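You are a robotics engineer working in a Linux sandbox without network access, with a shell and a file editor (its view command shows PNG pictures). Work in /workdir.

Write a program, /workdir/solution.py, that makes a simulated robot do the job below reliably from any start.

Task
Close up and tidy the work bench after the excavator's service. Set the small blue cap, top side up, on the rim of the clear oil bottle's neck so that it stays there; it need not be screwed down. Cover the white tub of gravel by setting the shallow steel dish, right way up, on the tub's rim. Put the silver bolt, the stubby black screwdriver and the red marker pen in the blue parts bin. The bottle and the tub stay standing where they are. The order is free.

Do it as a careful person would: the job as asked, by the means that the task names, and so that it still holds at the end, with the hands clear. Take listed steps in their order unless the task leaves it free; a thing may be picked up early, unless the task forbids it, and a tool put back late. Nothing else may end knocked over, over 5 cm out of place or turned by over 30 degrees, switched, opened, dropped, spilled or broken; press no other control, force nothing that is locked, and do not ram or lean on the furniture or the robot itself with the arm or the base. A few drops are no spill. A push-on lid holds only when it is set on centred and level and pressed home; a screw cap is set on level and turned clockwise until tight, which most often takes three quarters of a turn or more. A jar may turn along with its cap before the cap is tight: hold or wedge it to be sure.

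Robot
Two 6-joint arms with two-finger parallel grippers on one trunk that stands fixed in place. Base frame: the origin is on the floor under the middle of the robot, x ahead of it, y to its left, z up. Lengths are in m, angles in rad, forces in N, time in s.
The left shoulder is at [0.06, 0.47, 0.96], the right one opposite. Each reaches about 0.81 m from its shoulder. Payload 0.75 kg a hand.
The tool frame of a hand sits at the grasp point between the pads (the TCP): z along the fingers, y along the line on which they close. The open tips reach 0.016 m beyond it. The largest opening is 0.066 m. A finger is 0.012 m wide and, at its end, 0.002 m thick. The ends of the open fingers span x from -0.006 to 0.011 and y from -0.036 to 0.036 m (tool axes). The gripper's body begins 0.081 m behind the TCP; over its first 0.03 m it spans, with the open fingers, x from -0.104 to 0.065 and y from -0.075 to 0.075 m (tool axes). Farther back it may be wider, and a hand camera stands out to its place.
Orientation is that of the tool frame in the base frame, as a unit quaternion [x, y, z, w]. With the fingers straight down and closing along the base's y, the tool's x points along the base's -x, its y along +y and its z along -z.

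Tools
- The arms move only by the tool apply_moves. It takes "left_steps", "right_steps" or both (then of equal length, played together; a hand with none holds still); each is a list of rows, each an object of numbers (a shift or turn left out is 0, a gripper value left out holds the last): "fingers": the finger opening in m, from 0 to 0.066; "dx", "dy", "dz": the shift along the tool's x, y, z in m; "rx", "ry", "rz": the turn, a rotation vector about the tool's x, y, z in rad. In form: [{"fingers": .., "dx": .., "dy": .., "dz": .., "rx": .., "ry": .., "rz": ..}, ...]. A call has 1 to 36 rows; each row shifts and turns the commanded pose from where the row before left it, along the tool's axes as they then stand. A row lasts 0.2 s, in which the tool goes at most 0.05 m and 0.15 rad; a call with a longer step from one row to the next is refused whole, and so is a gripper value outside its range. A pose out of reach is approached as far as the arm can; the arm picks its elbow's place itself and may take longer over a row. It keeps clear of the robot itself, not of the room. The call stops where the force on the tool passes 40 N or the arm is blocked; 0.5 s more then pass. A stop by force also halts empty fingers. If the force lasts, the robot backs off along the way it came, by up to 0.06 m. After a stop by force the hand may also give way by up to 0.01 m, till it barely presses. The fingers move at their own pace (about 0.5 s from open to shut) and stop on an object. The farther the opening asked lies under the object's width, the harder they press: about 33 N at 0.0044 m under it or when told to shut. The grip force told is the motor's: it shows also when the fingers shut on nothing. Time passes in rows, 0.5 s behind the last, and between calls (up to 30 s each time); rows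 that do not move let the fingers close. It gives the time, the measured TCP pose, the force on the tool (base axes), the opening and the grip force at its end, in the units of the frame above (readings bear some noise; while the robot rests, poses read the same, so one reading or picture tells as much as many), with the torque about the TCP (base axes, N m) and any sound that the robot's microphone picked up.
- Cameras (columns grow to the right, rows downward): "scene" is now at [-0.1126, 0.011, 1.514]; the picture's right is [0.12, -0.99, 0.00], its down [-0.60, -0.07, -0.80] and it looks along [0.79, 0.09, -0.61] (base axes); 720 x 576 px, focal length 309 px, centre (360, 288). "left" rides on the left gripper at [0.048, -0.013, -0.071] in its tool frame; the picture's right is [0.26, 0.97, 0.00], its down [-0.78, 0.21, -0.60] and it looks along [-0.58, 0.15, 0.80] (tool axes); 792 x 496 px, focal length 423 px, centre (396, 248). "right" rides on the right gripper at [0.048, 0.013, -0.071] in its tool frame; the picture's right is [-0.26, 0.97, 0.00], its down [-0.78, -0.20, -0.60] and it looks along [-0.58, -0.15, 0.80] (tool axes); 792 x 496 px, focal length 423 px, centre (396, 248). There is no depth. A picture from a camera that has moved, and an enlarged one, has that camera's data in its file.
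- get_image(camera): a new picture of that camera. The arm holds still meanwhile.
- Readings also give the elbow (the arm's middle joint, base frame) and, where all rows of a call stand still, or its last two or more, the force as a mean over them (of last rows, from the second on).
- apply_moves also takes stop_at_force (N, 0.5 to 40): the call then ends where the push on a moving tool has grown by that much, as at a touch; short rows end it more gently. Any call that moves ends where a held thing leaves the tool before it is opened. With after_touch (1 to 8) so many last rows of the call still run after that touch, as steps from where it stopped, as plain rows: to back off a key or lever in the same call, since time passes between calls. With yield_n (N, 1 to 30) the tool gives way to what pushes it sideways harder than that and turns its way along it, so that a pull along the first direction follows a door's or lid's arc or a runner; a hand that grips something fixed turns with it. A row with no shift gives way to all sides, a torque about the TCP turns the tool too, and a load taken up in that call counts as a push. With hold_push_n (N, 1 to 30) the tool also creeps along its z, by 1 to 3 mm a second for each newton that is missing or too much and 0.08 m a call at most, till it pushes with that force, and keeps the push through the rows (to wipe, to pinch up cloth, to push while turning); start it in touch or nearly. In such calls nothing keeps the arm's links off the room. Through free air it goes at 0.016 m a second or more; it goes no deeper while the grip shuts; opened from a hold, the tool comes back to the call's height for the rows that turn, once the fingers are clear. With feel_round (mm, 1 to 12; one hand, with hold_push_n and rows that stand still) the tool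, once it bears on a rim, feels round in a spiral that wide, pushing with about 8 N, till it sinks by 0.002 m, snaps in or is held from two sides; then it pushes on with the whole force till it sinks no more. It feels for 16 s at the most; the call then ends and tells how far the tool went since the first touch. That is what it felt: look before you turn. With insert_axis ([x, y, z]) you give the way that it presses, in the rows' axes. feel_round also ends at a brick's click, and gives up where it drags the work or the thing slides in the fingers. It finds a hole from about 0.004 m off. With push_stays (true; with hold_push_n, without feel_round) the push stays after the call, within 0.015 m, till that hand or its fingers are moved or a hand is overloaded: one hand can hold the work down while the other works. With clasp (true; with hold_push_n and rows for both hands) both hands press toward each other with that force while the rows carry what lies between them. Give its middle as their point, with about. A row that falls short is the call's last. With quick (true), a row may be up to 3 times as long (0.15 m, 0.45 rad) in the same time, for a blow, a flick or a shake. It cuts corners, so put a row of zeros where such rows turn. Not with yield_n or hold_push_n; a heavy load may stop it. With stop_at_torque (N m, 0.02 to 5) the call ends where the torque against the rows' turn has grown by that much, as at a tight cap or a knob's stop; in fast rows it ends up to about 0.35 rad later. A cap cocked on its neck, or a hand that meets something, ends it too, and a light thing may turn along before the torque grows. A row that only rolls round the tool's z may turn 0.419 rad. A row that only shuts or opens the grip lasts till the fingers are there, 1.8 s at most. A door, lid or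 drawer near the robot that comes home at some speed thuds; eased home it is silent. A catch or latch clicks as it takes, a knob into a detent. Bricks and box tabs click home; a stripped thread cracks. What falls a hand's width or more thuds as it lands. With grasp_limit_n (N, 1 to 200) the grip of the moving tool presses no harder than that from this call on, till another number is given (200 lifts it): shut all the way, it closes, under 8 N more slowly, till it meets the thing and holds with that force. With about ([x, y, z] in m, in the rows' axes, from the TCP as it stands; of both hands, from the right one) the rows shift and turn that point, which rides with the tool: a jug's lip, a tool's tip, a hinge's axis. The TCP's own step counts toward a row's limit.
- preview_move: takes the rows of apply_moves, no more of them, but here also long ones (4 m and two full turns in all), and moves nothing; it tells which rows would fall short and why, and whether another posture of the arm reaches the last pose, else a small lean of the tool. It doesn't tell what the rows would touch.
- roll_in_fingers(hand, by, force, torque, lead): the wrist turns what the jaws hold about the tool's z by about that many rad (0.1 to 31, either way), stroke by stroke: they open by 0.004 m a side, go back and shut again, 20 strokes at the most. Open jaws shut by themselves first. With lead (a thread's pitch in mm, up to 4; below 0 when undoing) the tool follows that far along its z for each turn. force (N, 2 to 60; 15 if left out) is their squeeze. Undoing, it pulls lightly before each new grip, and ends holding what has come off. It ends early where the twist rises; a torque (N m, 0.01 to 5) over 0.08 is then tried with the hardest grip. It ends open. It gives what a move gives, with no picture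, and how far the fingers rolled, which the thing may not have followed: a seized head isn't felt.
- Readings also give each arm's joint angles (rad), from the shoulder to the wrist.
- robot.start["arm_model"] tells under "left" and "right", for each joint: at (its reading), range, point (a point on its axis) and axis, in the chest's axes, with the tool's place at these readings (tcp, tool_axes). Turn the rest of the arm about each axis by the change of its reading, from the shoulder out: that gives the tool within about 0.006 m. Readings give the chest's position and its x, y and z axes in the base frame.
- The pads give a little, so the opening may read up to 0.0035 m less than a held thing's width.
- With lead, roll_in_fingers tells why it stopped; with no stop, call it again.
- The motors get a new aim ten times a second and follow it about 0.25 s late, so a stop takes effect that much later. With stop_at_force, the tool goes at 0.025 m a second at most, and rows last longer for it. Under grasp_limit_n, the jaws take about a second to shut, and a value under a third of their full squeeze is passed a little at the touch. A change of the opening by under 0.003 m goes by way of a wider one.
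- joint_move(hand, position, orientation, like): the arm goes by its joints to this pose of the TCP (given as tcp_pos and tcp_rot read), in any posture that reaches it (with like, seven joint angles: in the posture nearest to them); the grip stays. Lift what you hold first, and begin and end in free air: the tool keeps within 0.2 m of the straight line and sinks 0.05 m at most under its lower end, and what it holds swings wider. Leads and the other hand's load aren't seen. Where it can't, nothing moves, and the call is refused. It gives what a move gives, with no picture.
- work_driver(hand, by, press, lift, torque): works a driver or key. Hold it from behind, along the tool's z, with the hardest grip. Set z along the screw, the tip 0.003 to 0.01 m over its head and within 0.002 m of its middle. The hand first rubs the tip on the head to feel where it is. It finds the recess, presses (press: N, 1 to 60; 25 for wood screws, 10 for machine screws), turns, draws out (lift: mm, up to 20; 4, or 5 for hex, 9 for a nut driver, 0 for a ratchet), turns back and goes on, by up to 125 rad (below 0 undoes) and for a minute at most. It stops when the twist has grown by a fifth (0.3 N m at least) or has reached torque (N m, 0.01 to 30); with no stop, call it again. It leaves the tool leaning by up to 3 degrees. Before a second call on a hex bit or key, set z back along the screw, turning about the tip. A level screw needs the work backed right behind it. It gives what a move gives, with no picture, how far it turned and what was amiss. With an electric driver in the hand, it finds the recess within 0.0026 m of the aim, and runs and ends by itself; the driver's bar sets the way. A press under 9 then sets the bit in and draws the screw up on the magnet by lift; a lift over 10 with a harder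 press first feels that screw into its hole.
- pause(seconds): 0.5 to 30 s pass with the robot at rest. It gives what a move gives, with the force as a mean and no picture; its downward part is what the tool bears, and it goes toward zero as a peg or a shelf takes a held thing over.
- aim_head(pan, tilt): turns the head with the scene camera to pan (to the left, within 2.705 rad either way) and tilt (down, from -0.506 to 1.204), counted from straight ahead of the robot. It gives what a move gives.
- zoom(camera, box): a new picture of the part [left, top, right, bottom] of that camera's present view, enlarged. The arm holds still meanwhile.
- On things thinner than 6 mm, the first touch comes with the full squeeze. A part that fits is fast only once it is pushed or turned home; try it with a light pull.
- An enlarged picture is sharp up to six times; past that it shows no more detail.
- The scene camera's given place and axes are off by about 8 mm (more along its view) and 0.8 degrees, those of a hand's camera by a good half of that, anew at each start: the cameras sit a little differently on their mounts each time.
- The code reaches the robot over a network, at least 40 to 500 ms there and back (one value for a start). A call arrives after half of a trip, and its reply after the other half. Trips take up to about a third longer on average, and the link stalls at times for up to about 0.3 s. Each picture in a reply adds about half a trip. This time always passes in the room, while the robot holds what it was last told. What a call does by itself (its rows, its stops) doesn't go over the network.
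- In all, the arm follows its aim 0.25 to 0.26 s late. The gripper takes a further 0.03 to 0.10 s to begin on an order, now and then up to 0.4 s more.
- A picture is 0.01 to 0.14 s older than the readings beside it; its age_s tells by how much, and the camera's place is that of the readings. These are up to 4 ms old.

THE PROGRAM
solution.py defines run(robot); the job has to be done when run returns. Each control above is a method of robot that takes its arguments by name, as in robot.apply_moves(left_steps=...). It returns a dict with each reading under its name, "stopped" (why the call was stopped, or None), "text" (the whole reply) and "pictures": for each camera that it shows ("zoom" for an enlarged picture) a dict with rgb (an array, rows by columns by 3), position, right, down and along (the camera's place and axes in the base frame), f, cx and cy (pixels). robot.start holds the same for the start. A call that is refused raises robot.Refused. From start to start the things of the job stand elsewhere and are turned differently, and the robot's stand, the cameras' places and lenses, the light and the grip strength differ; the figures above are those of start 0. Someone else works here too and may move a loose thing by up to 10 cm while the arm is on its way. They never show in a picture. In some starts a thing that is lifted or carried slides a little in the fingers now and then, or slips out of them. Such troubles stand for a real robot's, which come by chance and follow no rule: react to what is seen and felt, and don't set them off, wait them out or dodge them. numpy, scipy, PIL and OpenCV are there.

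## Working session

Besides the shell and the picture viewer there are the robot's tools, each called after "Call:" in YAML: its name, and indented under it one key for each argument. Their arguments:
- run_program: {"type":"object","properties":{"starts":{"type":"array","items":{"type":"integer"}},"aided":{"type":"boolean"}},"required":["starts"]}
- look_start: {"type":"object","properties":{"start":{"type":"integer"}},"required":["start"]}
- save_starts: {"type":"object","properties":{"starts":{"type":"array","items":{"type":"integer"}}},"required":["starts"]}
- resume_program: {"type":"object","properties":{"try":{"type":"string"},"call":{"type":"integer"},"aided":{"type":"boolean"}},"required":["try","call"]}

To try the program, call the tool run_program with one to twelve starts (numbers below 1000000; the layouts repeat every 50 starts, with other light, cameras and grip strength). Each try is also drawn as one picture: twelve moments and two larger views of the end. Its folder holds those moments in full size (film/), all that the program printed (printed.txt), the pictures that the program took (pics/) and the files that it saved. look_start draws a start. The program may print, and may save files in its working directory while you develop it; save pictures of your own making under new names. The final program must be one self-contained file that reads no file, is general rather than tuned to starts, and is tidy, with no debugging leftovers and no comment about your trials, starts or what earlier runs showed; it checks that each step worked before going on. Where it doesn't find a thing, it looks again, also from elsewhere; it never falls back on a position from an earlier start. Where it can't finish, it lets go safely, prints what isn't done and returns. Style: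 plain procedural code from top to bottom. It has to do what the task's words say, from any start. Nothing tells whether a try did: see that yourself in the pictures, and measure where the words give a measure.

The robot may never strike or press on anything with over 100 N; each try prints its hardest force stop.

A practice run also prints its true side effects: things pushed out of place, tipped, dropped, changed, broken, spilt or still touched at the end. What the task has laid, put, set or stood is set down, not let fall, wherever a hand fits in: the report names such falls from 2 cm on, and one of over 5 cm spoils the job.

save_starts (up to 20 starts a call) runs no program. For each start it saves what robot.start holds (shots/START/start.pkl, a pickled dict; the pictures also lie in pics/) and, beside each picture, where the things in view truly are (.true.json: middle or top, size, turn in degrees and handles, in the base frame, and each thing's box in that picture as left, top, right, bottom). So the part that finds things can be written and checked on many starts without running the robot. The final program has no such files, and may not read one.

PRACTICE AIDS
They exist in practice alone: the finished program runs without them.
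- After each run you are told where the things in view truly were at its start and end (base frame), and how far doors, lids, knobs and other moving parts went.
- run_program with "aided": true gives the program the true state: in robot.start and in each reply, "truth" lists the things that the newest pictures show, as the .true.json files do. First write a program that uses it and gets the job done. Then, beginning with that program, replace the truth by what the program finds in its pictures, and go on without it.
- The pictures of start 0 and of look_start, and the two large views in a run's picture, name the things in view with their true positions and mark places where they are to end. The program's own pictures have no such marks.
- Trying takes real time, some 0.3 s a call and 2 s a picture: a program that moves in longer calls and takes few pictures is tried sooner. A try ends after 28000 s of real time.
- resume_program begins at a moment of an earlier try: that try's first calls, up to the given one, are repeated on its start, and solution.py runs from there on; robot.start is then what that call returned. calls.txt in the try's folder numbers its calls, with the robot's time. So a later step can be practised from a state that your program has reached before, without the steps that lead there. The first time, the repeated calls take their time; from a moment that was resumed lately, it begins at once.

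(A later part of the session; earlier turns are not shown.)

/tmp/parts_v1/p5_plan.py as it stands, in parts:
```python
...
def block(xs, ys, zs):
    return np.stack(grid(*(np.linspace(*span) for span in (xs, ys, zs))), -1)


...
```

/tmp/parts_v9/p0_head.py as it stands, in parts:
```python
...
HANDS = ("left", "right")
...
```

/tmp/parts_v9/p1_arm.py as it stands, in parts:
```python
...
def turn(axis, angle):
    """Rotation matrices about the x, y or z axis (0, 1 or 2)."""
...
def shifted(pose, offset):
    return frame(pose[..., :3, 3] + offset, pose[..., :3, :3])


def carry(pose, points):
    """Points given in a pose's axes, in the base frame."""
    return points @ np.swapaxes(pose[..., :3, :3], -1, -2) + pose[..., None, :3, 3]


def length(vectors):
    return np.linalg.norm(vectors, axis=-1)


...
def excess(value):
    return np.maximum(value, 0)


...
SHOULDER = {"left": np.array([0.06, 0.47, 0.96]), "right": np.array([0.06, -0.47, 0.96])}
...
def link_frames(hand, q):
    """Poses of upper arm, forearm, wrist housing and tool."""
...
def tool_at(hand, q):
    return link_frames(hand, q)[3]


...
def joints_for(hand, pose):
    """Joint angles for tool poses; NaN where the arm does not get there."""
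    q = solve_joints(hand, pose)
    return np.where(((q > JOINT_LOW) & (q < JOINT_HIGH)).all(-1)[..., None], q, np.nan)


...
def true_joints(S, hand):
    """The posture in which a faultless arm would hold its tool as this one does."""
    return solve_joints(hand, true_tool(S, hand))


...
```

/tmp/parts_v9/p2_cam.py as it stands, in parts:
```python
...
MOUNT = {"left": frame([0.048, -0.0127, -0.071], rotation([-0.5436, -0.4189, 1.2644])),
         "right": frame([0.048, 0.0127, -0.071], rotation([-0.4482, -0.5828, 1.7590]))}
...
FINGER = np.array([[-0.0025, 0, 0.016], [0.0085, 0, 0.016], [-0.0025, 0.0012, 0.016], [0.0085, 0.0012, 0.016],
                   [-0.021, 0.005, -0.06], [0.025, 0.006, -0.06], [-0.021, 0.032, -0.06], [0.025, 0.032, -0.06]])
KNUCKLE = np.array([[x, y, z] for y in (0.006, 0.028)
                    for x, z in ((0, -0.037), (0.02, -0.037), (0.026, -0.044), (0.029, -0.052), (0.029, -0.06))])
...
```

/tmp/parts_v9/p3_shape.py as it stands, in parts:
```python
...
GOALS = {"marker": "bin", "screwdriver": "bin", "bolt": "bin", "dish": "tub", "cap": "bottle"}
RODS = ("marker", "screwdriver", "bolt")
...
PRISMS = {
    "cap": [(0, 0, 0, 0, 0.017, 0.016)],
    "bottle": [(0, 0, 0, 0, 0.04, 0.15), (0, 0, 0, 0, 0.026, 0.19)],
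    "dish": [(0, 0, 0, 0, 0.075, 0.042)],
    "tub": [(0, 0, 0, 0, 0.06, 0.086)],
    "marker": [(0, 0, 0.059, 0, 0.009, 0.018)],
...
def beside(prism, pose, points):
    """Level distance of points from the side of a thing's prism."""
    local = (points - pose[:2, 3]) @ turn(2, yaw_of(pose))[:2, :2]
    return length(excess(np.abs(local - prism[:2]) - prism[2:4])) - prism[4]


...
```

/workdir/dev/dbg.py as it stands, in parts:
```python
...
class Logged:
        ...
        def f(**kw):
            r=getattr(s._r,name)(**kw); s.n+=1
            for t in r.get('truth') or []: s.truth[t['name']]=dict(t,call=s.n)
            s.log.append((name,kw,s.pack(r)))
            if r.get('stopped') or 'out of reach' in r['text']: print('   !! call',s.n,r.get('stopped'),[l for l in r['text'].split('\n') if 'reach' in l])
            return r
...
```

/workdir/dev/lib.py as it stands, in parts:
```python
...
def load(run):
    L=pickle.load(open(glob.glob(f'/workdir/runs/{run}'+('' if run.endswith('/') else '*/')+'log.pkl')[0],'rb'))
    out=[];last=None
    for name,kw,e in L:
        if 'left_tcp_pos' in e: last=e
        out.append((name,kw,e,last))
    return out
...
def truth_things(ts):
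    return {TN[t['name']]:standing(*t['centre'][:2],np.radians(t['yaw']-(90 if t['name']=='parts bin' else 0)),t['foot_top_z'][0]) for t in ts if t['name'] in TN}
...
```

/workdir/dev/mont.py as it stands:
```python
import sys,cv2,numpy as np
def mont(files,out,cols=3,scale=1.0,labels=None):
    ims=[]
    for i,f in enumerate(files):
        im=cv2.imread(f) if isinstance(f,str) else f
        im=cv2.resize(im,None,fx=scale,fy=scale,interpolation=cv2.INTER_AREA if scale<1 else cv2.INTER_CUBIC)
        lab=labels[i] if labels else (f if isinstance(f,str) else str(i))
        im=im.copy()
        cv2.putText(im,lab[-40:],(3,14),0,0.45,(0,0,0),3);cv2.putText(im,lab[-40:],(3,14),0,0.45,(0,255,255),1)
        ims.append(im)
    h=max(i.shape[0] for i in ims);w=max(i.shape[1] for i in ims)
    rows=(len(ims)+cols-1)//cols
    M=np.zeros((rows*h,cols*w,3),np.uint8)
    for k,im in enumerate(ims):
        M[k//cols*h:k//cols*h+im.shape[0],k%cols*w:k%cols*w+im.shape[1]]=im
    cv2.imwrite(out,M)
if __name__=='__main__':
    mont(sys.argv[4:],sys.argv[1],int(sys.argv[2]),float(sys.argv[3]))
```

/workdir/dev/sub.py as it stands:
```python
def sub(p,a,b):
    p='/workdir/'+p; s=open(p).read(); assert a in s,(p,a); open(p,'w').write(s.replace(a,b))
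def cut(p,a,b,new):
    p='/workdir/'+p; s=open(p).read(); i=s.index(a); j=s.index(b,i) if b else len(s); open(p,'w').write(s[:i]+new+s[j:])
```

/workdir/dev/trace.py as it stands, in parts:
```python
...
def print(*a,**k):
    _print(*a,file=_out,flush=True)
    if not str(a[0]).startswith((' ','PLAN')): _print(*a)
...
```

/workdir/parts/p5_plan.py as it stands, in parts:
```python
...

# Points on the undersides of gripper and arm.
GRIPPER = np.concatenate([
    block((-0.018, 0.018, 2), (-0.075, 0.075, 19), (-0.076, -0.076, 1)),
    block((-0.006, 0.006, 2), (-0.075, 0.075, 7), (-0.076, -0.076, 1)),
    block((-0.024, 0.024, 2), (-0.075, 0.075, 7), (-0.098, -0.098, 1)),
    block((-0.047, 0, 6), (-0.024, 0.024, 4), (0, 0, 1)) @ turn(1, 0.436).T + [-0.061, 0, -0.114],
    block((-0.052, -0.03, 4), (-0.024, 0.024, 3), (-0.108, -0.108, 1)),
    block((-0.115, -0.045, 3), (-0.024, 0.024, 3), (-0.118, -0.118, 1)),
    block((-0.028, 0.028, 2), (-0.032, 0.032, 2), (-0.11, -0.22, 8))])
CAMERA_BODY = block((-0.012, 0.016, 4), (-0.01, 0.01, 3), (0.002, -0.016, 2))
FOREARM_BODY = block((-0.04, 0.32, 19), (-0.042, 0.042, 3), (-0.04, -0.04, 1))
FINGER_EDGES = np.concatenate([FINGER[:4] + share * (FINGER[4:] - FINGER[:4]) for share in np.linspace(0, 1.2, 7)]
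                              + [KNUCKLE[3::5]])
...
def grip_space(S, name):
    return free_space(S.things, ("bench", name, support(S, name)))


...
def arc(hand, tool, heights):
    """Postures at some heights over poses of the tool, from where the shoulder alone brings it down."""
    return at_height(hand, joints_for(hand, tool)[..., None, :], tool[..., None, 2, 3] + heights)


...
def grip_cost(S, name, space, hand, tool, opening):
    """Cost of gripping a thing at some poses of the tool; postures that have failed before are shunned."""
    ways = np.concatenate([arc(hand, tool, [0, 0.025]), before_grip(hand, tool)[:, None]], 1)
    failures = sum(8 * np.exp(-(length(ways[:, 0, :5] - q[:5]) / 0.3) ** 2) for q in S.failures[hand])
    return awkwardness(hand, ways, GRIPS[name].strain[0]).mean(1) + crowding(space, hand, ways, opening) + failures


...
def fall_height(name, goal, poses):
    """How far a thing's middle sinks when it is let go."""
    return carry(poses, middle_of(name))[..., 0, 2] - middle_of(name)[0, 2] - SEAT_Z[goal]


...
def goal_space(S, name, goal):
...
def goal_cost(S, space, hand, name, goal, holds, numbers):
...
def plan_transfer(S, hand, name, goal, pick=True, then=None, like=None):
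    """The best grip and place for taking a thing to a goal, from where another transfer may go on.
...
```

```bash
cd /workdir && cat > /tmp/c.py <<'E'
exec(open('/workdir/dev/lib.py').read())
def rim():
    xs=np.linspace(-.1175,.1175,120); ys=np.linspace(-.075,.075,76)
    P=[np.c_[xs,0*xs+s*.073,0*xs+.125] for s in(-1,1)]+[np.c_[0*ys-.112,ys,0*ys+.125],np.c_[0*ys+.113,ys,0*ys+.068]]
    return np.concatenate(P)
run=sys.argv[1]; hand=sys.argv[2]
L=load(run); cal=pickle.load(open(f'/workdir/runs/{run}cal.pkl','rb')); T={}
body=np.r_[GRIPPER, CAMERA_BODY + MOUNT[hand][:3, 3]]
for k,(n,kw,e,last) in enumerate(L):
    T.update(truth_things(e.get('truth') or []))
    if e.get('stopped') and hand in e['stopped']:
        S=SimpleNamespace(calibration=cal,reply=e); q=true_joints(S,hand); up,fore,hous,tool=link_frames(hand,q)
        R=carry(T['bin'],rim()); Rt=carry(np.linalg.inv(tool),R)
        d=length(Rt[:,None]-body); i,j=np.unravel_index(d.argmin(),d.shape)
        Rf=carry(np.linalg.inv(fore),R); df=length(Rf[:,None]-FOREARM_BODY)
        print(k,'z %.3f'%tool[2,3],'gap',e[hand+'_finger_gap'],'lean %.0f'%np.degrees(np.arccos(-tool[2,2])),'x·up %.2f y·up %.2f'%(tool[2,0],tool[2,1]),'d %.1f'%(d.min()*1000),'rim(tool)',(Rt[i]*1000).round(),'body',(body[j]*1000).round(),'rim(bin)',(rim()[i]*1000).round(),'fore %.0f'%(df.min()*1000))
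E
python3 /tmp/c.py 030_start152/ left; echo; python3 /tmp/c.py 030_start159/ left
```

```text
79 z 0.977 gap 0.0344 lean 46 x·up 0.72 y·up 0.00 d 11.4 rim(tool) [-17. -75. -87.] body [-18. -75. -76.] rim(bin) [-98. -73. 125.] fore 62
81 z 0.977 gap 0.0344 lean 46 x·up 0.72 y·up -0.00 d 11.7 rim(tool) [-18. -75. -88.] body [-18. -75. -76.] rim(bin) [-98. -73. 125.] fore 61
102 z 0.989 gap 0.0344 lean 52 x·up 0.78 y·up -0.06 d 5.6 rim(tool) [-23. -76. -79.] body [-18. -75. -76.] rim(bin) [-70. -73. 125.] fore 64
104 z 0.990 gap 0.0344 lean 53 x·up 0.79 y·up -0.06 d 5.6 rim(tool) [-22. -74. -80.] body [-18. -75. -76.] rim(bin) [-68. -73. 125.] fore 64
122 z 0.995 gap 0.0344 lean 55 x·up 0.82 y·up -0.08 d 7.8 rim(tool) [-23. -25. -82.] body [-18. -25. -76.] rim(bin) [-29. -73. 125.] fore 65
127 z 0.993 gap 0.0344 lean 54 x·up 0.81 y·up -0.07 d 4.5 rim(tool) [-22. -66. -78.] body [-18. -67. -76.] rim(bin) [-70. -73. 125.] fore 65
129 z 0.991 gap 0.0344 lean 55 x·up 0.81 y·up -0.04 d 4.1 rim(tool) [-19. -75. -80.] body [-18. -75. -76.] rim(bin) [-78. -73. 125.] fore 64
195 z 0.992 gap 0.0338 lean 51 x·up 0.76 y·up -0.13 d 8.2 rim(tool) [-24.   0. -82.] body [-18.   0. -76.] rim(bin) [-31. -73. 125.] fore 66
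197 z 0.991 gap 0.0338 lean 51 x·up 0.77 y·up -0.10 d 7.5 rim(tool) [-24. -25. -80.] body [-18. -25. -76.] rim(bin) [-56. -73. 125.] fore 66
221 z 0.992 gap 0.0342 lean 56 x·up 0.83 y·up -0.03 d 7.9 rim(tool) [-20. -76. -84.] body [-18. -75. -76.] rim(bin) [-100.  -73.  125.] fore 63
223 z 0.992 gap 0.0342 lean 56 x·up 0.83 y·up -0.02 d 8.4 rim(tool) [-18. -76. -84.] body [-18. -75. -76.] rim(bin) [-100.  -73.  125.] fore 62
244 z 0.989 gap 0.0336 lean 53 x·up 0.80 y·up -0.04 d 6.7 rim(tool) [-20. -76. -82.] body [-18. -75. -76.] rim(bin) [-106.  -73.  125.] fore 61
246 z 0.989 gap 0.0336 lean 54 x·up 0.80 y·up -0.02 d 7.9 rim(tool) [-14. -82. -78.] body [-18. -75. -76.] rim(bin) [-112.  -65.  125.] fore 60
304 z 1.006 gap 0.0344 lean 56 x·up 0.79 y·up 0.23 d 9.2 rim(tool) [-18. -75. -91.] body [-24. -75. -98.] rim(bin) [-102.  -73.  125.] fore 70
325 z 1.007 gap 0.0339 lean 57 x·up 0.80 y·up 0.23 d 8.9 rim(tool) [-19. -75. -91.] body [-24. -75. -98.] rim(bin) [-98. -73. 125.] fore 69
345 z 1.005 gap 0.034 lean 56 x·up 0.80 y·up 0.21 d 9.4 rim(tool) [-18. -75. -90.] body [-24. -75. -98.] rim(bin) [-100.  -73.  125.] fore 69
347 z 1.004 gap 0.034 lean 56 x·up 0.80 y·up 0.20 d 8.9 rim(tool) [-19. -76. -91.] body [-24. -75. -98.] rim(bin) [-102.  -73.  125.] fore 69
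407 z 1.008 gap 0.0341 lean 57 x·up 0.80 y·up 0.24 d 8.0 rim(tool) [-19. -75. -92.] body [-24. -75. -98.] rim(bin) [-100.  -73.  125.] fore 70
431 z 1.000 gap 0.0345 lean 54 x·up 0.79 y·up 0.17 d 10.1 rim(tool) [-18. -74. -90.] body [-24. -75. -98.] rim(bin) [-100.  -73.  125.] fore 67
432 z 0.998 gap 0.0345 lean 55 x·up 0.80 y·up 0.13 d 9.1 rim(tool) [-25.   1. -81.] body [-18.   0. -76.] rim(bin) [-25. -73. 125.] fore 65
434 z 0.998 gap 0.0345 lean 55 x·up 0.81 y·up 0.13 d 8.5 rim(tool) [-25.   9. -81.] body [-18.   8. -76.] rim(bin) [-17. -73. 125.] fore 65
455 z 1.000 gap 0.0344 lean 55 x·up 0.81 y·up 0.15 d 8.7 rim(tool) [-26.   1. -80.] body [-18.   0. -76.] rim(bin) [-27. -73. 125.] fore 67
456 z 0.999 gap 0.0344 lean 56 x·up 0.82 y·up 0.11 d 6.9 rim(tool) [-24.  25. -78.] body [-18.  25. -76.] rim(bin) [ -3. -73. 125.] fore 66
458 z 0.998 gap 0.0344 lean 56 x·up 0.82 y·up 0.10 d 5.4 rim(tool) [-23.  25. -77.] body [-18.  25. -76.] rim(bin) [ -3. -73. 125.] fore 66
516 z 1.035 gap 0.0082 lean 63 x·up 0.73 y·up 0.51 d 9.6 rim(tool) [-18. -76. -91.] body [-24. -75. -98.] rim(bin) [-68. -73. 125.] fore 79
517 z 1.036 gap 0.0082 lean 64 x·up 0.74 y·up 0.50 d 9.0 rim(tool) [-18. -76. -91.] body [-24. -75. -98.] rim(bin) [-68. -73. 125.] fore 78
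539 z 0.999 gap 0.0085 lean 59 x·up 0.86 y·up 0.04 d 4.1 rim(tool) [-21.  76. -79.] body [-18.  75. -76.] rim(bin) [ 48. -73. 125.] fore 63
541 z 0.998 gap 0.0085 lean 59 x·up 0.86 y·up 0.02 d 1.8 rim(tool) [-17.  74. -78.] body [-18.  75. -76.] rim(bin) [ 48. -73. 125.] fore 65
564 z 1.002 gap 0.0084 lean 61 x·up 0.87 y·up 0.07 d 6.5 rim(tool) [-23.  50. -80.] body [-18.  50. -76.] rim(bin) [ 23. -73. 125.] fore 67
566 z 1.001 gap 0.0084 lean 61 x·up 0.87 y·up 0.03 d 3.3 rim(tool) [-19.  75. -79.] body [-18.  75. -76.] rim(bin) [ 48. -73. 125.] fore 66
760 z 1.007 gap 0.0079 lean 59 x·up 0.85 y·up 0.16 d 8.8 rim(tool) [-19. -76. -91.] body [-24. -75. -98.] rim(bin) [-102.  -73.  125.] fore 69
762 z 1.005 gap 0.0079 lean 60 x·up 0.86 y·up 0.11 d 7.4 rim(tool) [-20. -76. -92.] body [-24. -75. -98.] rim(bin) [-102.  -73.  125.] fore 67
781 z 1.008 gap 0.0079 lean 59 x·up 0.84 y·up 0.16 d 7.7 rim(tool) [-20. -75. -91.] body [-24. -75. -98.] rim(bin) [-100.  -73.  125.] fore 68
787 z 1.012 gap 0.0079 lean 59 x·up 0.82 y·up 0.24 d 9.5 rim(tool) [-18. -75. -90.] body [-24. -75. -98.] rim(bin) [-100.  -73.  125.] fore 71
789 z 1.010 gap 0.0079 lean 59 x·up 0.83 y·up 0.22 d 9.9 rim(tool) [-19. -75. -90.] body [-24. -75. -98.] rim(bin) [-100.  -73.  125.] fore 71
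812 z 1.004 gap 0.0079 lean 59 x·up 0.85 y·up 0.12 d 9.4 rim(tool) [-19. -76. -90.] body [-24. -75. -98.] rim(bin) [-104.  -73.  125.] fore 67
814 z 1.003 gap 0.0079 lean 59 x·up 0.86 y·up 0.09 d 6.8 rim(tool) [-24.  34. -78.] body [-18.  33. -76.] rim(bin) [  7. -73. 125.] fore 67
872 z 1.017 gap 0.0084 lean 64 x·up 0.88 y·up -0.22 d 8.8 rim(tool) [-22.  41. -84.] body [-18.  42. -76.] rim(bin) [  3. -73. 125.] fore 70
892 z 1.020 gap 0.0084 lean 66 x·up 0.88 y·up -0.22 d 10.0 rim(tool) [-23.  42. -85.] body [-18.  42. -76.] rim(bin) [  5. -73. 125.] fore 69
917 z 1.032 gap 0.0084 lean 67 x·up 0.85 y·up -0.36 d 9.3 rim(tool) [-22.  58. -85.] body [-18.  58. -76.] rim(bin) [ 21. -73. 125.] fore 74
918 z 1.031 gap 0.0084 lean 68 x·up 0.86 y·up -0.34 d 9.8 rim(tool) [-22.  58. -85.] body [-18.  58. -76.] rim(bin) [ 21. -73. 125.] fore 74
919 z 1.028 gap 0.0084 lean 67 x·up 0.87 y·up -0.30 d 10.3 rim(tool) [-23.  50. -85.] body [-18.  50. -76.] rim(bin) [ 11. -73. 125.] fore 71
1056 z 1.002 gap 0.0081 lean 62 x·up 0.88 y·up 0.02 d 2.5 rim(tool) [-17.  75. -78.] body [-18.  75. -76.] rim(bin) [ 46. -73. 125.] fore 68
1058 z 1.002 gap 0.0081 lean 62 x·up 0.88 y·up 0.01 d 3.0 rim(tool) [-16.  75. -78.] body [-18.  75. -76.] rim(bin) [ 46. -73. 125.] fore 68
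1077 z 1.005 gap 0.0081 lean 61 x·up 0.87 y·up 0.11 d 8.6 rim(tool) [-25.   8. -82.] body [-18.   8. -76.] rim(bin) [-19. -73. 125.] fore 67
1079 z 1.003 gap 0.0081 lean 61 x·up 0.87 y·up 0.06 d 5.6 rim(tool) [-23.  67. -78.] body [-18.  67. -76.] rim(bin) [ 42. -73. 125.] fore 67

164 z 0.921 gap 0.0241 lean 50 x·up -0.74 y·up -0.21 d 156.6 rim(tool) [ -28.  197. -196.] body [-24.  75. -98.] rim(bin) [-112.  -75.  125.] fore 122
166 z 0.937 gap 0.0087 lean 51 x·up -0.74 y·up -0.23 d 150.2 rim(tool) [ -20.  196. -187.] body [-24.  75. -98.] rim(bin) [-112.  -75.  125.] fore 118
167 z 0.946 gap 0.0087 lean 52 x·up -0.75 y·up -0.24 d 150.6 rim(tool) [ -17.  198. -184.] body [-24.  75. -98.] rim(bin) [-112.  -75.  125.] fore 120
168 z 0.962 gap 0.0087 lean 53 x·up -0.75 y·up -0.26 d 148.9 rim(tool) [ -10.  200. -178.] body [-24.  75. -98.] rim(bin) [-112.  -75.  125.] fore 121
169 z 0.964 gap 0.0087 lean 53 x·up -0.75 y·up -0.25 d 146.5 rim(tool) [  -8.  200. -173.] body [-24.  75. -98.] rim(bin) [-112.  -75.  125.] fore 121
```

```bash
cd /workdir && nproc && free -g | head -2 && cp -r parts /tmp/parts_v10 && python3 - <<'E'
exec(open('/workdir/dev/sub.py').read())
sub('parts/p5_plan.py','''# Points on the undersides of gripper and arm.
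''','''# Points on the undersides of gripper and arm, so close together that the bin's wall does not fit between them.
''')
sub('parts/p5_plan.py','''    block((-0.024, 0.024, 2), (-0.075, 0.075, 7), (-0.098, -0.098, 1)),
''','''    block((-0.021, 0.021, 2), (-0.075, 0.075, 3), (-0.083, -0.091, 2)),
    block((-0.024, 0.024, 2), (-0.075, 0.075, 7), (-0.098, -0.098, 1)),
''')
sub('parts/p5_plan.py','(-0.11, -0.22, 8))])','(-0.11, -0.22, 11))])')
sub('parts/p5_plan.py','''FOREARM_BODY = block((-0.04, 0.32, 19), (-0.042, 0.042, 3), (-0.04, -0.04, 1))
''','''FOREARM_BODY = np.r_[block((-0.04, 0.32, 19), (-0.042, 0.042, 2), (-0.04, -0.04, 1)),
                     block((-0.04, 0.32, 37), (0, 0, 1), (-0.04, -0.04, 1))]
''')
E
cat > dev/dense.py <<'E'
import os
os.environ['OMP_NUM_THREADS']=os.environ['OPENBLAS_NUM_THREADS']='1'
exec(open('/workdir/dev/lib.py').read())
cv2.setNumThreads(1)
def prof(pts,ys,step=0.003):
    out=[]
    for a,b in zip(pts[:-1],pts[1:]):
        a,b=np.array(a),np.array(b); n=int(length(b-a)/step)+2
        for p in np.linspace(a,b,n):
            for y in np.linspace(-ys,ys,int(2*ys/step)+1): out.append([p[0],y,p[1]])
    return np.array(out)
sl=(np.array([[-0.047,0,0],[0,0,0]]) @ turn(1, 0.436).T + [-0.061, 0, -0.114])[:,[0,2]]
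DG=np.r_[prof([(-.024,-.098),(-.021,-.083),(-.018,-.076),(.018,-.076),(.021,-.083),(.024,-.098)],.075),
 prof([(-.115,-.118),sl[0],sl[1],(-.052,-.108),(-.03,-.108),(-.024,-.098)],.024),
 prof([(-.028,-.11),(-.028,-.22)],.032),prof([(.024,-.098),(.028,-.11),(.028,-.22)],.032),block((-.028,.028,15),(-.032,.032,2),(-.11,-.22,30))]
DENSE=dict(GRIPPER=DG,CAMERA_BODY=block((-0.012, 0.016, 10), (-0.01, 0.01, 7), (0.002, -0.016, 7)),FOREARM_BODY=block((-0.04, 0.32, 100), (-0.042, 0.042, 20), (-0.04, -0.04, 1)),
 FINGER_EDGES=np.concatenate([FINGER[:4] + share * (FINGER[4:] - FINGER[:4]) for share in np.linspace(0, 1.2, 30)]+[KNUCKLE]))
SPARSE={k:globals()[k] for k in DENSE}
def both(f):
    a=f(); globals().update(DENSE); b=f(); globals().update(SPARSE); return a,b
def job(run):
    st=pickle.load(open(run,'rb'))
    if not st: return ''
    S=SimpleNamespace(**pickle.loads(st[sorted(st)[0]])); out=run.split('/')[-2][4:]
    for name,goal in GOALS.items():
        if name not in S.things or goal not in S.things: continue
        hands = sorted(HANDS, key=lambda hand: length(S.things[goal][:2, 3] - SHOULDER[hand][:2]))
        plan=plan_transfer(S,hands[0],name,goal); pick=True
        if plan.cost>45: plan=plan_transfer(S,hands[0],name,goal,pick=False); pick=False
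        if plan.cost>1e3: continue
        sp,gs=goal_space(S,name,goal),grip_space(S,name)
        g=both(lambda:goal_cost(S,sp,plan.hand,name,goal,plan.hold,plan.numbers[None,5:11])[0])
        p=both(lambda:grip_cost(S,name,gs,plan.hand,(S.things[name]@plan.grip)[None],plan.opening)[0]) if pick else (0,0)
        out+=' | %s %.0f+%.0f%s%s'%(name[:3],p[0],g[0],' f%.0f'%(1000*fall_height(name,goal,plan.target)) if goal=='bin' else '',' **DENSE %.0f+%.0f**'%(p[1],g[1]) if max(g[1]-g[0],p[1]-p[0])>3 else '')
    return out
if __name__=='__main__':
    import multiprocessing as mp
    runs=sorted(sum([glob.glob(f'/workdir/runs/{a}*/states.pkl') for a in sys.argv[1:]],[]))
    with mp.Pool(os.cpu_count()) as P:
        for o in P.imap(job,runs): print(o,flush=True)
E
time python3 dev/dense.py 028 029 030
```

```text
2
               total        used        free      shared  buff/cache   available
Mem:               3           0           3           0           0           3
start115 | mar 0+4 f2 **DENSE 0+8** | scr 1+2 f12 | bol 1+1 f11 | dis 5+1 **DENSE 11+1** | cap 0+0
start116 | mar 0+4 f2 | scr 0+1 f4 | bol 0+1 f5 | dis 0+0 | cap 0+0
start117 | mar 0+5 f5 **DENSE 0+17** | scr 0+2 f4 **DENSE 0+11** | bol 2+2 f7 | dis 3+1 | cap 0+0
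start118 | mar 1+4 f4 | scr 0+1 f3 | bol 1+1 f7 | dis 0+2 | cap 0+0
start119 | mar 0+5 f10 | scr 0+1 f5 | bol 5+5 f20 **DENSE 17+5** | dis 0+0 | cap 0+0
start120 | mar 0+4 f2 | scr 0+1 f4 | bol 0+1 f4 | dis 6+1 **DENSE 18+2** | cap 0+0
start121 | mar 0+3 f14 | scr 1+1 f4 | bol 0+1 f7 | dis 0+0 | cap 1+0
start122 | mar 1+3 f15 | scr 1+1 f4 | bol 0+1 f6 | dis 1+1 | cap 1+1
start123 | mar 0+4 f8 | scr 0+1 f4 | bol 0+1 f6 | dis 0+0 | cap 0+0
start124 | mar 0+4 f6 | scr 1+1 f6 | bol 0+1 f3 | dis 1+0 | cap 0+0
start125 | mar 0+4 f2 | scr 1+1 f4 | bol 0+1 f3 | dis 0+7 **DENSE 0+16** | cap 0+0
start126 | mar 0+4 f8 **DENSE 1+16** | scr 0+1 f9 | bol 3+1 f11 | dis 0+0 | cap 0+0
start127 | mar 1+5 f13 | scr 5+3 f13 **DENSE 17+5** | bol 0+1 f5 | dis 0+0 | cap 0+0
start128 | mar 0+4 f5 | scr 0+2 f10 | bol 1+3 f10 | dis 0+1 | cap 0+0
start129 | mar 0+3 f16 | scr 0+1 f3 | bol 0+1 f4 | dis 38+1 | cap 1+0
start130 | mar 0+5 f12 | scr 1+1 f4 | bol 0+1 f8 | dis 0+0 | cap 1+0
start131 | mar 0+4 f4 | scr 0+1 f3 | bol 0+1 f3 | dis 37+1 | cap 0+0
start132 | mar 1+4 f7 **DENSE 2+9** | scr 0+1 f4 | bol 2+1 f8 | dis 0+0 | cap 0+0
start133 | mar 0+6 f14 | scr 1+1 f4 | bol 3+2 f13 | dis 0+4 | cap 0+0
start134 | mar 0+4 f2 | scr 0+1 f3 | bol 1+1 f4 | dis 1+1 | cap 0+0
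start135 | mar 0+3 f16 | scr 0+1 f5 | bol 0+1 f3 | dis 2+0 | cap 0+0
start136 | mar 0+5 f7 **DENSE 0+17** | scr 1+1 f7 | bol 0+2 f5 | dis 0+1 | cap 0+0
start137 | mar 2+5 f9 | scr 2+1 f3 | bol 1+1 f7 | dis 1+1 | cap 2+0
start138 | mar 0+13 f29 | scr 0+2 f5 | bol 1+2 f6 | dis 0+0 | cap 1+1
start134 | mar 0+4 f4 | scr 0+1 f3 | bol 1+1 f3 | dis 1+1 | cap 0+0
start139 | mar 0+4 f7 **DENSE 1+10** | scr 0+1 f3 | bol 1+1 f12 | dis 0+0 | cap 0+0
start150 | mar 1+4 f5 | scr 2+2 f8 | bol 1+1 f6 | dis 0+0 | cap 0+0
start151 | mar 0+4 f6 **DENSE 1+16** | scr 0+1 f4 | bol 1+1 f5 | dis 1+1 | cap 0+0
start152 | mar 0+24 f37 **DENSE 0+29** | scr 0+30 f31 **DENSE 0+76** | bol 2+36 f26 **DENSE 2+66** | dis 1+1 | cap 0+0
start153 | mar 1+3 f11 | scr 0+1 f3 | bol 0+1 f7 | dis 2+1 | cap 0+0
start154 | mar 0+4 f6 | scr 0+1 f6 | bol 0+1 f6 | dis 0+0 | cap 0+0
start155 | mar 0+5 f10 **DENSE 0+8** | scr 3+1 f7 | bol 1+1 f7 | dis 3+1 | cap 0+0
start156 | mar 0+4 f5 **DENSE 1+16** | scr 0+1 f5 | bol 0+1 f9 | dis 3+1 | cap 0+0
start157 | mar 0+4 f7 | scr 0+1 f4 | bol 0+1 f6 | dis 0+0 | cap 0+0
start158 | mar 0+3 f16 | scr 0+1 f4 | bol 0+1 f5 | dis 0+0 | cap 0+0
start159 | mar 0+4 f5 **DENSE 0+14** | scr 1+1 f10 | bol 3+2 f14 | dis 0+0 | cap 0+0
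real	2m50.305s
user	5m1.891s
sys	0m33.097s
```

```bash
cd /workdir && cat > /tmp/d.py <<'E'
src0=open('/workdir/dev/dense.py').read().split("if __name__")[0]; exec(src0)
def detail(S,plan):
    name,hand=plan.name,plan.hand
    tool=plan.target@plan.hold; out=[]
    for h,q in zip([0,.035,.07,.105],arc(hand,tool,[0,.035,.07,.105])):
        t=tool_at(hand,q); P=carry(t,DG); B=S.things['bin']
        d=np.min([np.hypot(excess(beside(pr,B,P[:,:2])),excess(P[:,2]-B[2,3]-pr[5])) for pr in PRISMS['bin']],0)
        out.append('%.0f %s'%(d.min()*1000,(DG[d.argmin()]*1000).round()))
    return 'lean %.0f xup %.2f yup %.2f q %s '%(np.degrees(np.arccos(-tool[2,2])),tool[2,0],tool[2,1],joints_for(hand,tool).round(2))+' ; '.join(out)
if __name__=='__main__':
  st=pickle.load(open('/workdir/runs/030_start152/states.pkl','rb'))
  S=SimpleNamespace(**pickle.loads(st[sorted(st)[0]])); B=S.things['bin']
  for sh in ([0,0,0],[-.018,0,0],[-.036,0,0],[-.032,.016,0]):
    S.things['bin']=shifted(B,sh)
    for name in RODS:
        plan=plan_transfer(S,'left',name,'bin')
        print(sh,name,'%.1f'%plan.cost,'fall %.0f'%(1000*fall_height(name,'bin',plan.target)),plan.numbers.round(2)); print('    ',detail(S,plan))
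E
python3 /tmp/d.py; grep -hE "^PLAN|placing|!!" runs/02[0-5]_start{2,52,102}/trace.txt | cut -c1-130 | head -60
```

```text
[0, 0, 0] marker 24.2 fall 37 [ 0.51  0.33  0.    0.25  0.02 -0.01  0.01  1.59 -0.11 -0.56  0.    0.  ]
     lean 33 xup 0.54 yup 0.09 q [-0.45  0.89  0.57  0.1   1.11  2.79] 8 [ -26.  -24. -100.] ; 21 [-18. -75. -76.] ; 49 [-18. -75. -76.] ; 77 [-104.  -24.  -94.]
[0, 0, 0] screwdriver 32.9 fall 31 [-0.01 -0.7   0.3   0.84 -0.02 -0.01 -0.01 -1.51 -0.04  0.2   0.03  0.  ]
     lean 32 xup 0.47 yup 0.23 q [-0.42  0.87  0.63 -0.04  1.09  2.76] 1 [ -27.  -24. -103.] ; 12 [-22. -75. -86.] ; 34 [-18. -75. -76.] ; 64 [-18. -75. -76.]
[0, 0, 0] bolt 38.9 fall 26 [-0.07 -0.2   0.65  0.73  0.   -0.03  0.01 -1.58 -0.15 -0.14  0.02  0.  ]
     lean 29 xup 0.49 yup 0.00 q [-0.45  0.95  0.5   0.17  1.21  2.78] 1 [ -27.   24. -103.] ; 13 [-18. -75. -76.] ; 43 [-18. -75. -76.] ; 74 [-18. -75. -76.]
[-0.018, 0, 0] marker 21.4 fall 34 [ 0.64  0.42  0.03 -0.04  0.02 -0.    0.    1.61 -0.08 -0.51  0.    0.  ]
     lean 31 xup 0.51 yup 0.07 q [-0.48  0.84  0.68  0.15  1.1   2.71] 8 [ -38.  -24. -108.] ; 26 [-21. -75. -83.] ; 51 [-18. -75. -76.] ; 78 [-104.  -24.  -94.]
[-0.018, 0, 0] screwdriver 14.2 fall 11 [ 0.02  0.04 -0.85  0.86 -0.03  0.04  0.01 -1.82  0.35 -0.26  0.01  0.  ]
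     lean 46 xup -0.41 yup -0.59 q [-0.38  0.97  0.61 -0.5   0.92 -0.22] 5 [  28.   32. -169.] ; 19 [  28.   32. -140.] ; 29 [-24.  75. -98.] ; 42 [ 24.  75. -98.]
[-0.018, 0, 0] bolt 23.9 fall 16 [-0.09  0.77 -0.83  0.19 -0.01 -0.05  0.03 -1.41 -0.24 -0.15  0.01  0.  ]
     lean 41 xup -0.61 yup 0.23 q [-0.5   0.98  0.55  0.55  1.13 -0.56] 2 [  28.  -29. -149.] ; 7 [ 18.  75. -76.] ; 36 [ 18.  69. -76.] ; 63 [ 24. -75. -96.]
[-0.036, 0, 0] marker 17.1 fall 31 [ 0.49  0.57 -0.03  0.26  0.02 -0.01  0.    1.75 -0.18 -0.47  0.    0.  ]
     lean 27 xup 0.43 yup 0.16 q [-0.46  0.8   0.74  0.07  1.14  2.64] 8 [ -44.  -24. -108.] ; 18 [-18. -75. -76.] ; 44 [-18. -75. -76.] ; 74 [-18. -75. -76.]
[-0.036, 0, 0] screwdriver 5.7 fall 10 [-0.45  0.91 -0.35  0.18 -0.03 -0.01  0.02 -1.41  0.18  0.22  0.01  0.  ]
     lean 34 xup -0.54 yup -0.17 q [-0.46  0.83  0.79  0.16  0.93 -0.59] 6 [  28.   32. -140.] ; 10 [-18.  75. -76.] ; 19 [ 18.  75. -76.] ; 43 [ 18.  75. -76.]
[-0.036, 0, 0] bolt 8.2 fall 13 [ 0.16  0.37 -0.73  0.72 -0.    0.06  0.03 -1.75  0.45 -0.17  0.01  0.  ]
     lean 44 xup -0.41 yup -0.55 q [-0.41  0.89  0.75 -0.46  0.87 -0.22] 7 [  28.   32. -169.] ; 20 [  28.   32. -140.] ; 35 [  28.   32. -110.] ; 44 [ 24.  75. -98.]
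[-0.032, 0.016, 0] marker 17.0 fall 31 [ 0.45  0.47 -0.03  0.17  0.02 -0.01  0.    1.78 -0.16 -0.47  0.    0.  ]
     lean 27 xup 0.43 yup 0.15 q [-0.44  0.79  0.74  0.09  1.14  2.61] 7 [-24. -75. -98.] ; 22 [-21. -75. -83.] ; 46 [-18. -75. -76.] ; 74 [-18. -75. -76.]
[-0.032, 0.016, 0] screwdriver 6.6 fall 12 [ 0.35  0.24 -0.24  0.22 -0.02  0.01  0.02 -2.04  0.14  0.34  0.    0.  ]
     lean 34 xup -0.55 yup -0.13 q [-0.36  0.88  0.7  -0.29  1.02  0.3 ] 8 [ 24. -75. -98.] ; 8 [ 24.  75. -98.] ; 25 [ 18.  75. -76.] ; 53 [ 18.  75. -76.]
[-0.032, 0.016, 0] bolt 6.9 fall 10 [ 0.01  0.34 -0.69 -0.41 -0.    0.02  0.03 -1.96  0.36 -0.1   0.01  0.  ]
     lean 39 xup -0.52 yup -0.35 q [-0.33  0.88  0.75 -0.44  0.97  0.16] 7 [ 24.  75. -98.] ; 7 [ 24.  75. -98.] ; 9 [ 24.  75. -96.] ; 32 [ 18.  75. -76.]
PLAN 41 marker left bin 22.6 [ 0.47  0.39  0.03 -0.04  0.02 -0.02  0.    1.56 -0.06 -0.55  0.    0.  ] T[marker 0.381 0.328 0.909 
PLAN 41 marker left bin 22.6 [ 0.47  0.39  0.03 -0.04  0.02 -0.02  0.    1.56 -0.06 -0.55  0.    0.  ] T[marker 0.381 0.328 0.909 
    57 placing [-0.017  0.005  1.54  -0.056 -0.543  0.002] fall 36
PLAN 86 screwdriver left bin 14.5 [-0.27 -0.23  0.3   0.37 -0.02 -0.02  0.01 -1.56  0.    0.29  0.02  0.  ] T[screwdriver 0.423 0.
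PLAN 86 screwdriver left bin 14.1 [-0.34 -0.97  0.19  0.9  -0.03 -0.02  0.01 -1.58 -0.34  0.44  0.    0.  ] T[screwdriver 0.423 0.
   102 placing [-0.02   0.008 -1.562 -0.001  0.305  0.017] fall 24
   130 placing [-0.02   0.008 -1.564 -0.001  0.305  0.017] fall 24
   158 placing [-0.02   0.008 -1.564  0.002  0.305  0.017] fall 24
   183 placing [ 0.441  0.132 -1.51   0.     0.     0.   ] fall 0
PLAN 207 screwdriver left bin 15.0 [-0.37 -0.61  0.36  0.79 -0.02 -0.    0.   -1.58 -0.04  0.17  0.02  0.  ] T[screwdriver 0.446 0
PLAN 207 screwdriver left bin 14.4 [-0.07 -0.45  0.34  0.68 -0.02 -0.   -0.01 -1.65  0.05  0.14  0.02  0.  ] T[screwdriver 0.446 0
   223 placing [-0.004  0.007 -1.553 -0.036  0.182  0.02 ] fall 22
PLAN 260 bolt right bench 26.5 [ 0.4   0.46 -0.05  0.1  -0.    0.42 -0.07 -1.48  0.    0.    0.    0.  ] T[bolt 0.401 -0.139 0.909
PLAN 260 dish right tub 3.6 [ 0.38 -0.99 -0.6   0.54  0.    0.    0.   -0.2   0.    0.    0.    0.  ] T[dish 0.620 -0.040 0.921 ya
PLAN 316 cap right bottle 0.2 [ 0.98  0.13 -0.25 -0.32  0.    0.    0.    0.39  0.    0.    0.    0.  ] T[cap 0.540 -0.500 0.908 y
PLAN 386 bolt left bin 18.9 [ 0.05 -0.15  0.68 -0.38 -0.01  0.    0.01 -1.69  0.21 -0.15  0.02  0.  ] T[bolt 0.401 -0.139 0.909 ya
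   403 placing [ 0.     0.012 -1.668  0.209 -0.15   0.021] fall 27
PLAN 43 marker left bin 22.8 [ 0.47  0.36 -0.01  0.25  0.02 -0.01  0.    1.69 -0.21 -0.55  0.    0.  ] T[marker 0.381 0.328 0.909 
PLAN 43 marker left bin 22.8 [ 0.47  0.36 -0.01  0.25  0.02 -0.01  0.    1.69 -0.21 -0.55  0.    0.  ] T[marker 0.381 0.328 0.909 
PLAN 58 marker left bin 24.4 [ 0.47  0.36 -0.01  0.25  0.02 -0.01  0.    1.69 -0.21 -0.55  0.    0.  ] T[marker 0.434 0.280 0.910 
PLAN 58 screwdriver left bin 16.0 [ 0.13  0.14 -0.28  0.5  -0.03  0.03  0.02 -1.36  0.57  0.23  0.02  0.  ] T[screwdriver 0.423 0.
PLAN 58 screwdriver left bin 16.0 [ 0.13  0.14 -0.28  0.5  -0.03  0.03  0.02 -1.36  0.57  0.23  0.02  0.  ] T[screwdriver 0.423 0.
    77 placing [ 0.026  0.019 -1.357  0.551  0.231  0.022] fall 24
PLAN 111 bolt right bench 31.3 [-0.36  0.99 -0.34  0.47 -0.    0.42  0.   -1.55  0.    0.    0.    0.  ] T[bolt 0.401 -0.139 0.909
PLAN 111 dish right tub 3.4 [ 0.39 -1.   -0.58  0.44  0.    0.    0.   -0.16  0.    0.    0.    0.  ] T[dish 0.620 -0.040 0.921 ya
PLAN 156 cap right bottle 0.2 [ 0.98  0.15 -0.25 -0.3   0.    0.    0.    0.4   0.    0.    0.    0.  ] T[cap 0.540 -0.500 0.908 y
PLAN 209 marker left bin 24.5 [ 0.49  0.38 -0.    0.21  0.02 -0.01  0.    1.63 -0.15 -0.55  0.    0.  ] T[marker 0.434 0.280 0.910
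   225 placing [-0.012  0.004  1.631 -0.148 -0.551  0.002] fall 36
PLAN 255 bolt left bin 24.7 [-0.42  0.96 -0.83  0.32 -0.01 -0.02  0.03 -1.53  0.06 -0.16  0.01  0.  ] T[bolt 0.401 -0.139 0.909 ya
   269 placing [-0.022  0.034 -1.539  0.078 -0.161  0.012] fall 19grep: runs/02[0-5]_start2/trace.txt: No such file or directory
```

```bash
cd /workdir && cat dev/jt.py; cat dev/notes.sh; cat dev/build.sh; du -sh runs; df -h . | tail -1; grep -l "ROOM.*True" runs/*/trace.txt | head -20; grep -h "ROOM\|SLIDE" runs/02[1-589]*/trace.txt runs/030*/trace.txt | head -40
```

```text
exec(open('/workdir/dev/lib.py').read())
def commands(L,h):
    """k -> (commanded joints, read joints)"""
    S=SimpleNamespace(reply=L[0][2]); T=tool_at(h,read_joints(S,h)); out={}
    if length(T[:3,3]-[0.3,SHOULDER[h][1],1.158])<0.02: pass
    for k,(name,kw,e,last) in enumerate(L):
        if name=='apply_moves' and h+'_steps' in kw:
            for r in kw[h+'_steps']: T=T@frame([r.get(x,0) for x in('dx','dy','dz')],rotation([r.get(x,0) for x in('rx','ry','rz')]))
            S.reply=e; q=read_joints(S,h)
            if e['stopped'] and 'commanded pose is now' in e['stopped']: T=tool_at(h,q)
            out[k]=(solve_joints(h,T),q,len(kw[h+'_steps']))
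    return out
if __name__=='__main__':
    L=load(sys.argv[1]); h=sys.argv[2]; a,b=int(sys.argv[3]),int(sys.argv[4]); prev=None
    for k,(c,q,n) in commands(L,h).items():
        if a<=k<=b: print(k,n,'dcmd',((c-prev[0])*1000).round(0).astype(int),'dq',((q-prev[1])*1000).round(0).astype(int),'lag',((q-c)*1000).round(0).astype(int),'q',q[1:5].round(2),'z %.1f'%(tool_at(h,q)[2,3]*1000),'F',L[k][2][h+'_ft_force'])
        prev=(c,q)
#!/bin/bash
# noteworthy lines of runs
for d in runs/$1*; do echo "== $d"; grep -E "!!|Trying|Starting|Left for|Stopped|Not done|miss [0-9]|GONE|NOT FOUND|Traceback|Error|^PLAN.* (bench|[1-9][0-9]+\.[0-9] \[)|load .* False| gap 0.000" $(ls $d/trace.txt $d/printed.txt 2>/dev/null | tail -1) | grep -v "^ *[0-9]* find [a-z]* 0 " | sed -E 's/ T\[.*//; s/\(the readings.*//' | cut -c1-${2:-130}; done
#!/bin/bash
# usage: build.sh [dev files appended]
cd /workdir; cat parts/p*.py "$@" > solution.py; python3 -m py_compile solution.py && wc -l solution.py
4.2G	runs
/dev/vda        252G  6.0G   76G   8% /
runs/020_start0/trace.txt
runs/020_start1/trace.txt
runs/020_start3/trace.txt
runs/020_start32/trace.txt
runs/022_start69/trace.txt
   239 SLIDE plan left 0.0 [-0.007  0.035  0.   ]
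   256 ROOM bolt 25.3 True T[bin 0.526 0.310 0.962 yaw -79 tilt 0 @256]
   209 SLIDE plan left inf [ 0.036 -0.004  0.   ]
   209 ROOM marker 24.5 False T[bin 0.670 0.180 0.962 yaw -5 tilt 0 @209]
   255 SLIDE plan left inf [0.024 0.027 0.   ]
   255 ROOM bolt 24.7 False T[bin 0.668 0.181 0.962 yaw -5 tilt 0 @255]
   736 SLIDE plan left inf [ 0.036 -0.001  0.   ]
   736 ROOM marker 90.1 False T[bin 0.728 0.167 0.962 yaw -2 tilt 0 @736]
   736 SLIDE plan left inf [ 0.03 -0.02  0.  ]
   736 ROOM screwdriver 71.7 False T[bin 0.728 0.167 0.962 yaw -2 tilt 0 @736]
   736 SLIDE plan left inf [ 0.036 -0.001  0.   ]
   736 ROOM bolt 24.8 False T[bin 0.728 0.167 0.962 yaw -2 tilt 0 @736]
   851 SLIDE plan left inf [ 0.036 -0.003  0.   ]
   851 ROOM bolt 39.0 False T[bin 0.737 0.170 0.962 yaw -4 tilt 0 @851]
   957 SLIDE plan left inf [ 0.036 -0.003  0.   ]
   957 ROOM bolt 63.8 False T[bin 0.736 0.168 0.962 yaw -4 tilt 0 @957]
   957 SLIDE plan left inf [ 0.036 -0.003  0.   ]
   957 ROOM marker 90.8 False T[bin 0.736 0.168 0.962 yaw -4 tilt 0 @957]
   957 SLIDE plan left inf [ 0.03  -0.019  0.   ]
   957 ROOM screwdriver 35.1 False T[bin 0.736 0.168 0.962 yaw -4 tilt 0 @957]
  1032 SLIDE plan left inf [ 0.036 -0.003  0.   ]
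  1032 ROOM bolt 29.0 False T[bin 0.736 0.168 0.962 yaw -4 tilt 0 @1032]
  1134 SLIDE plan left inf [ 0.036 -0.003  0.   ]
  1134 ROOM bolt 74.9 False T[bin 0.750 0.166 0.962 yaw -4 tilt 0 @1134]
```

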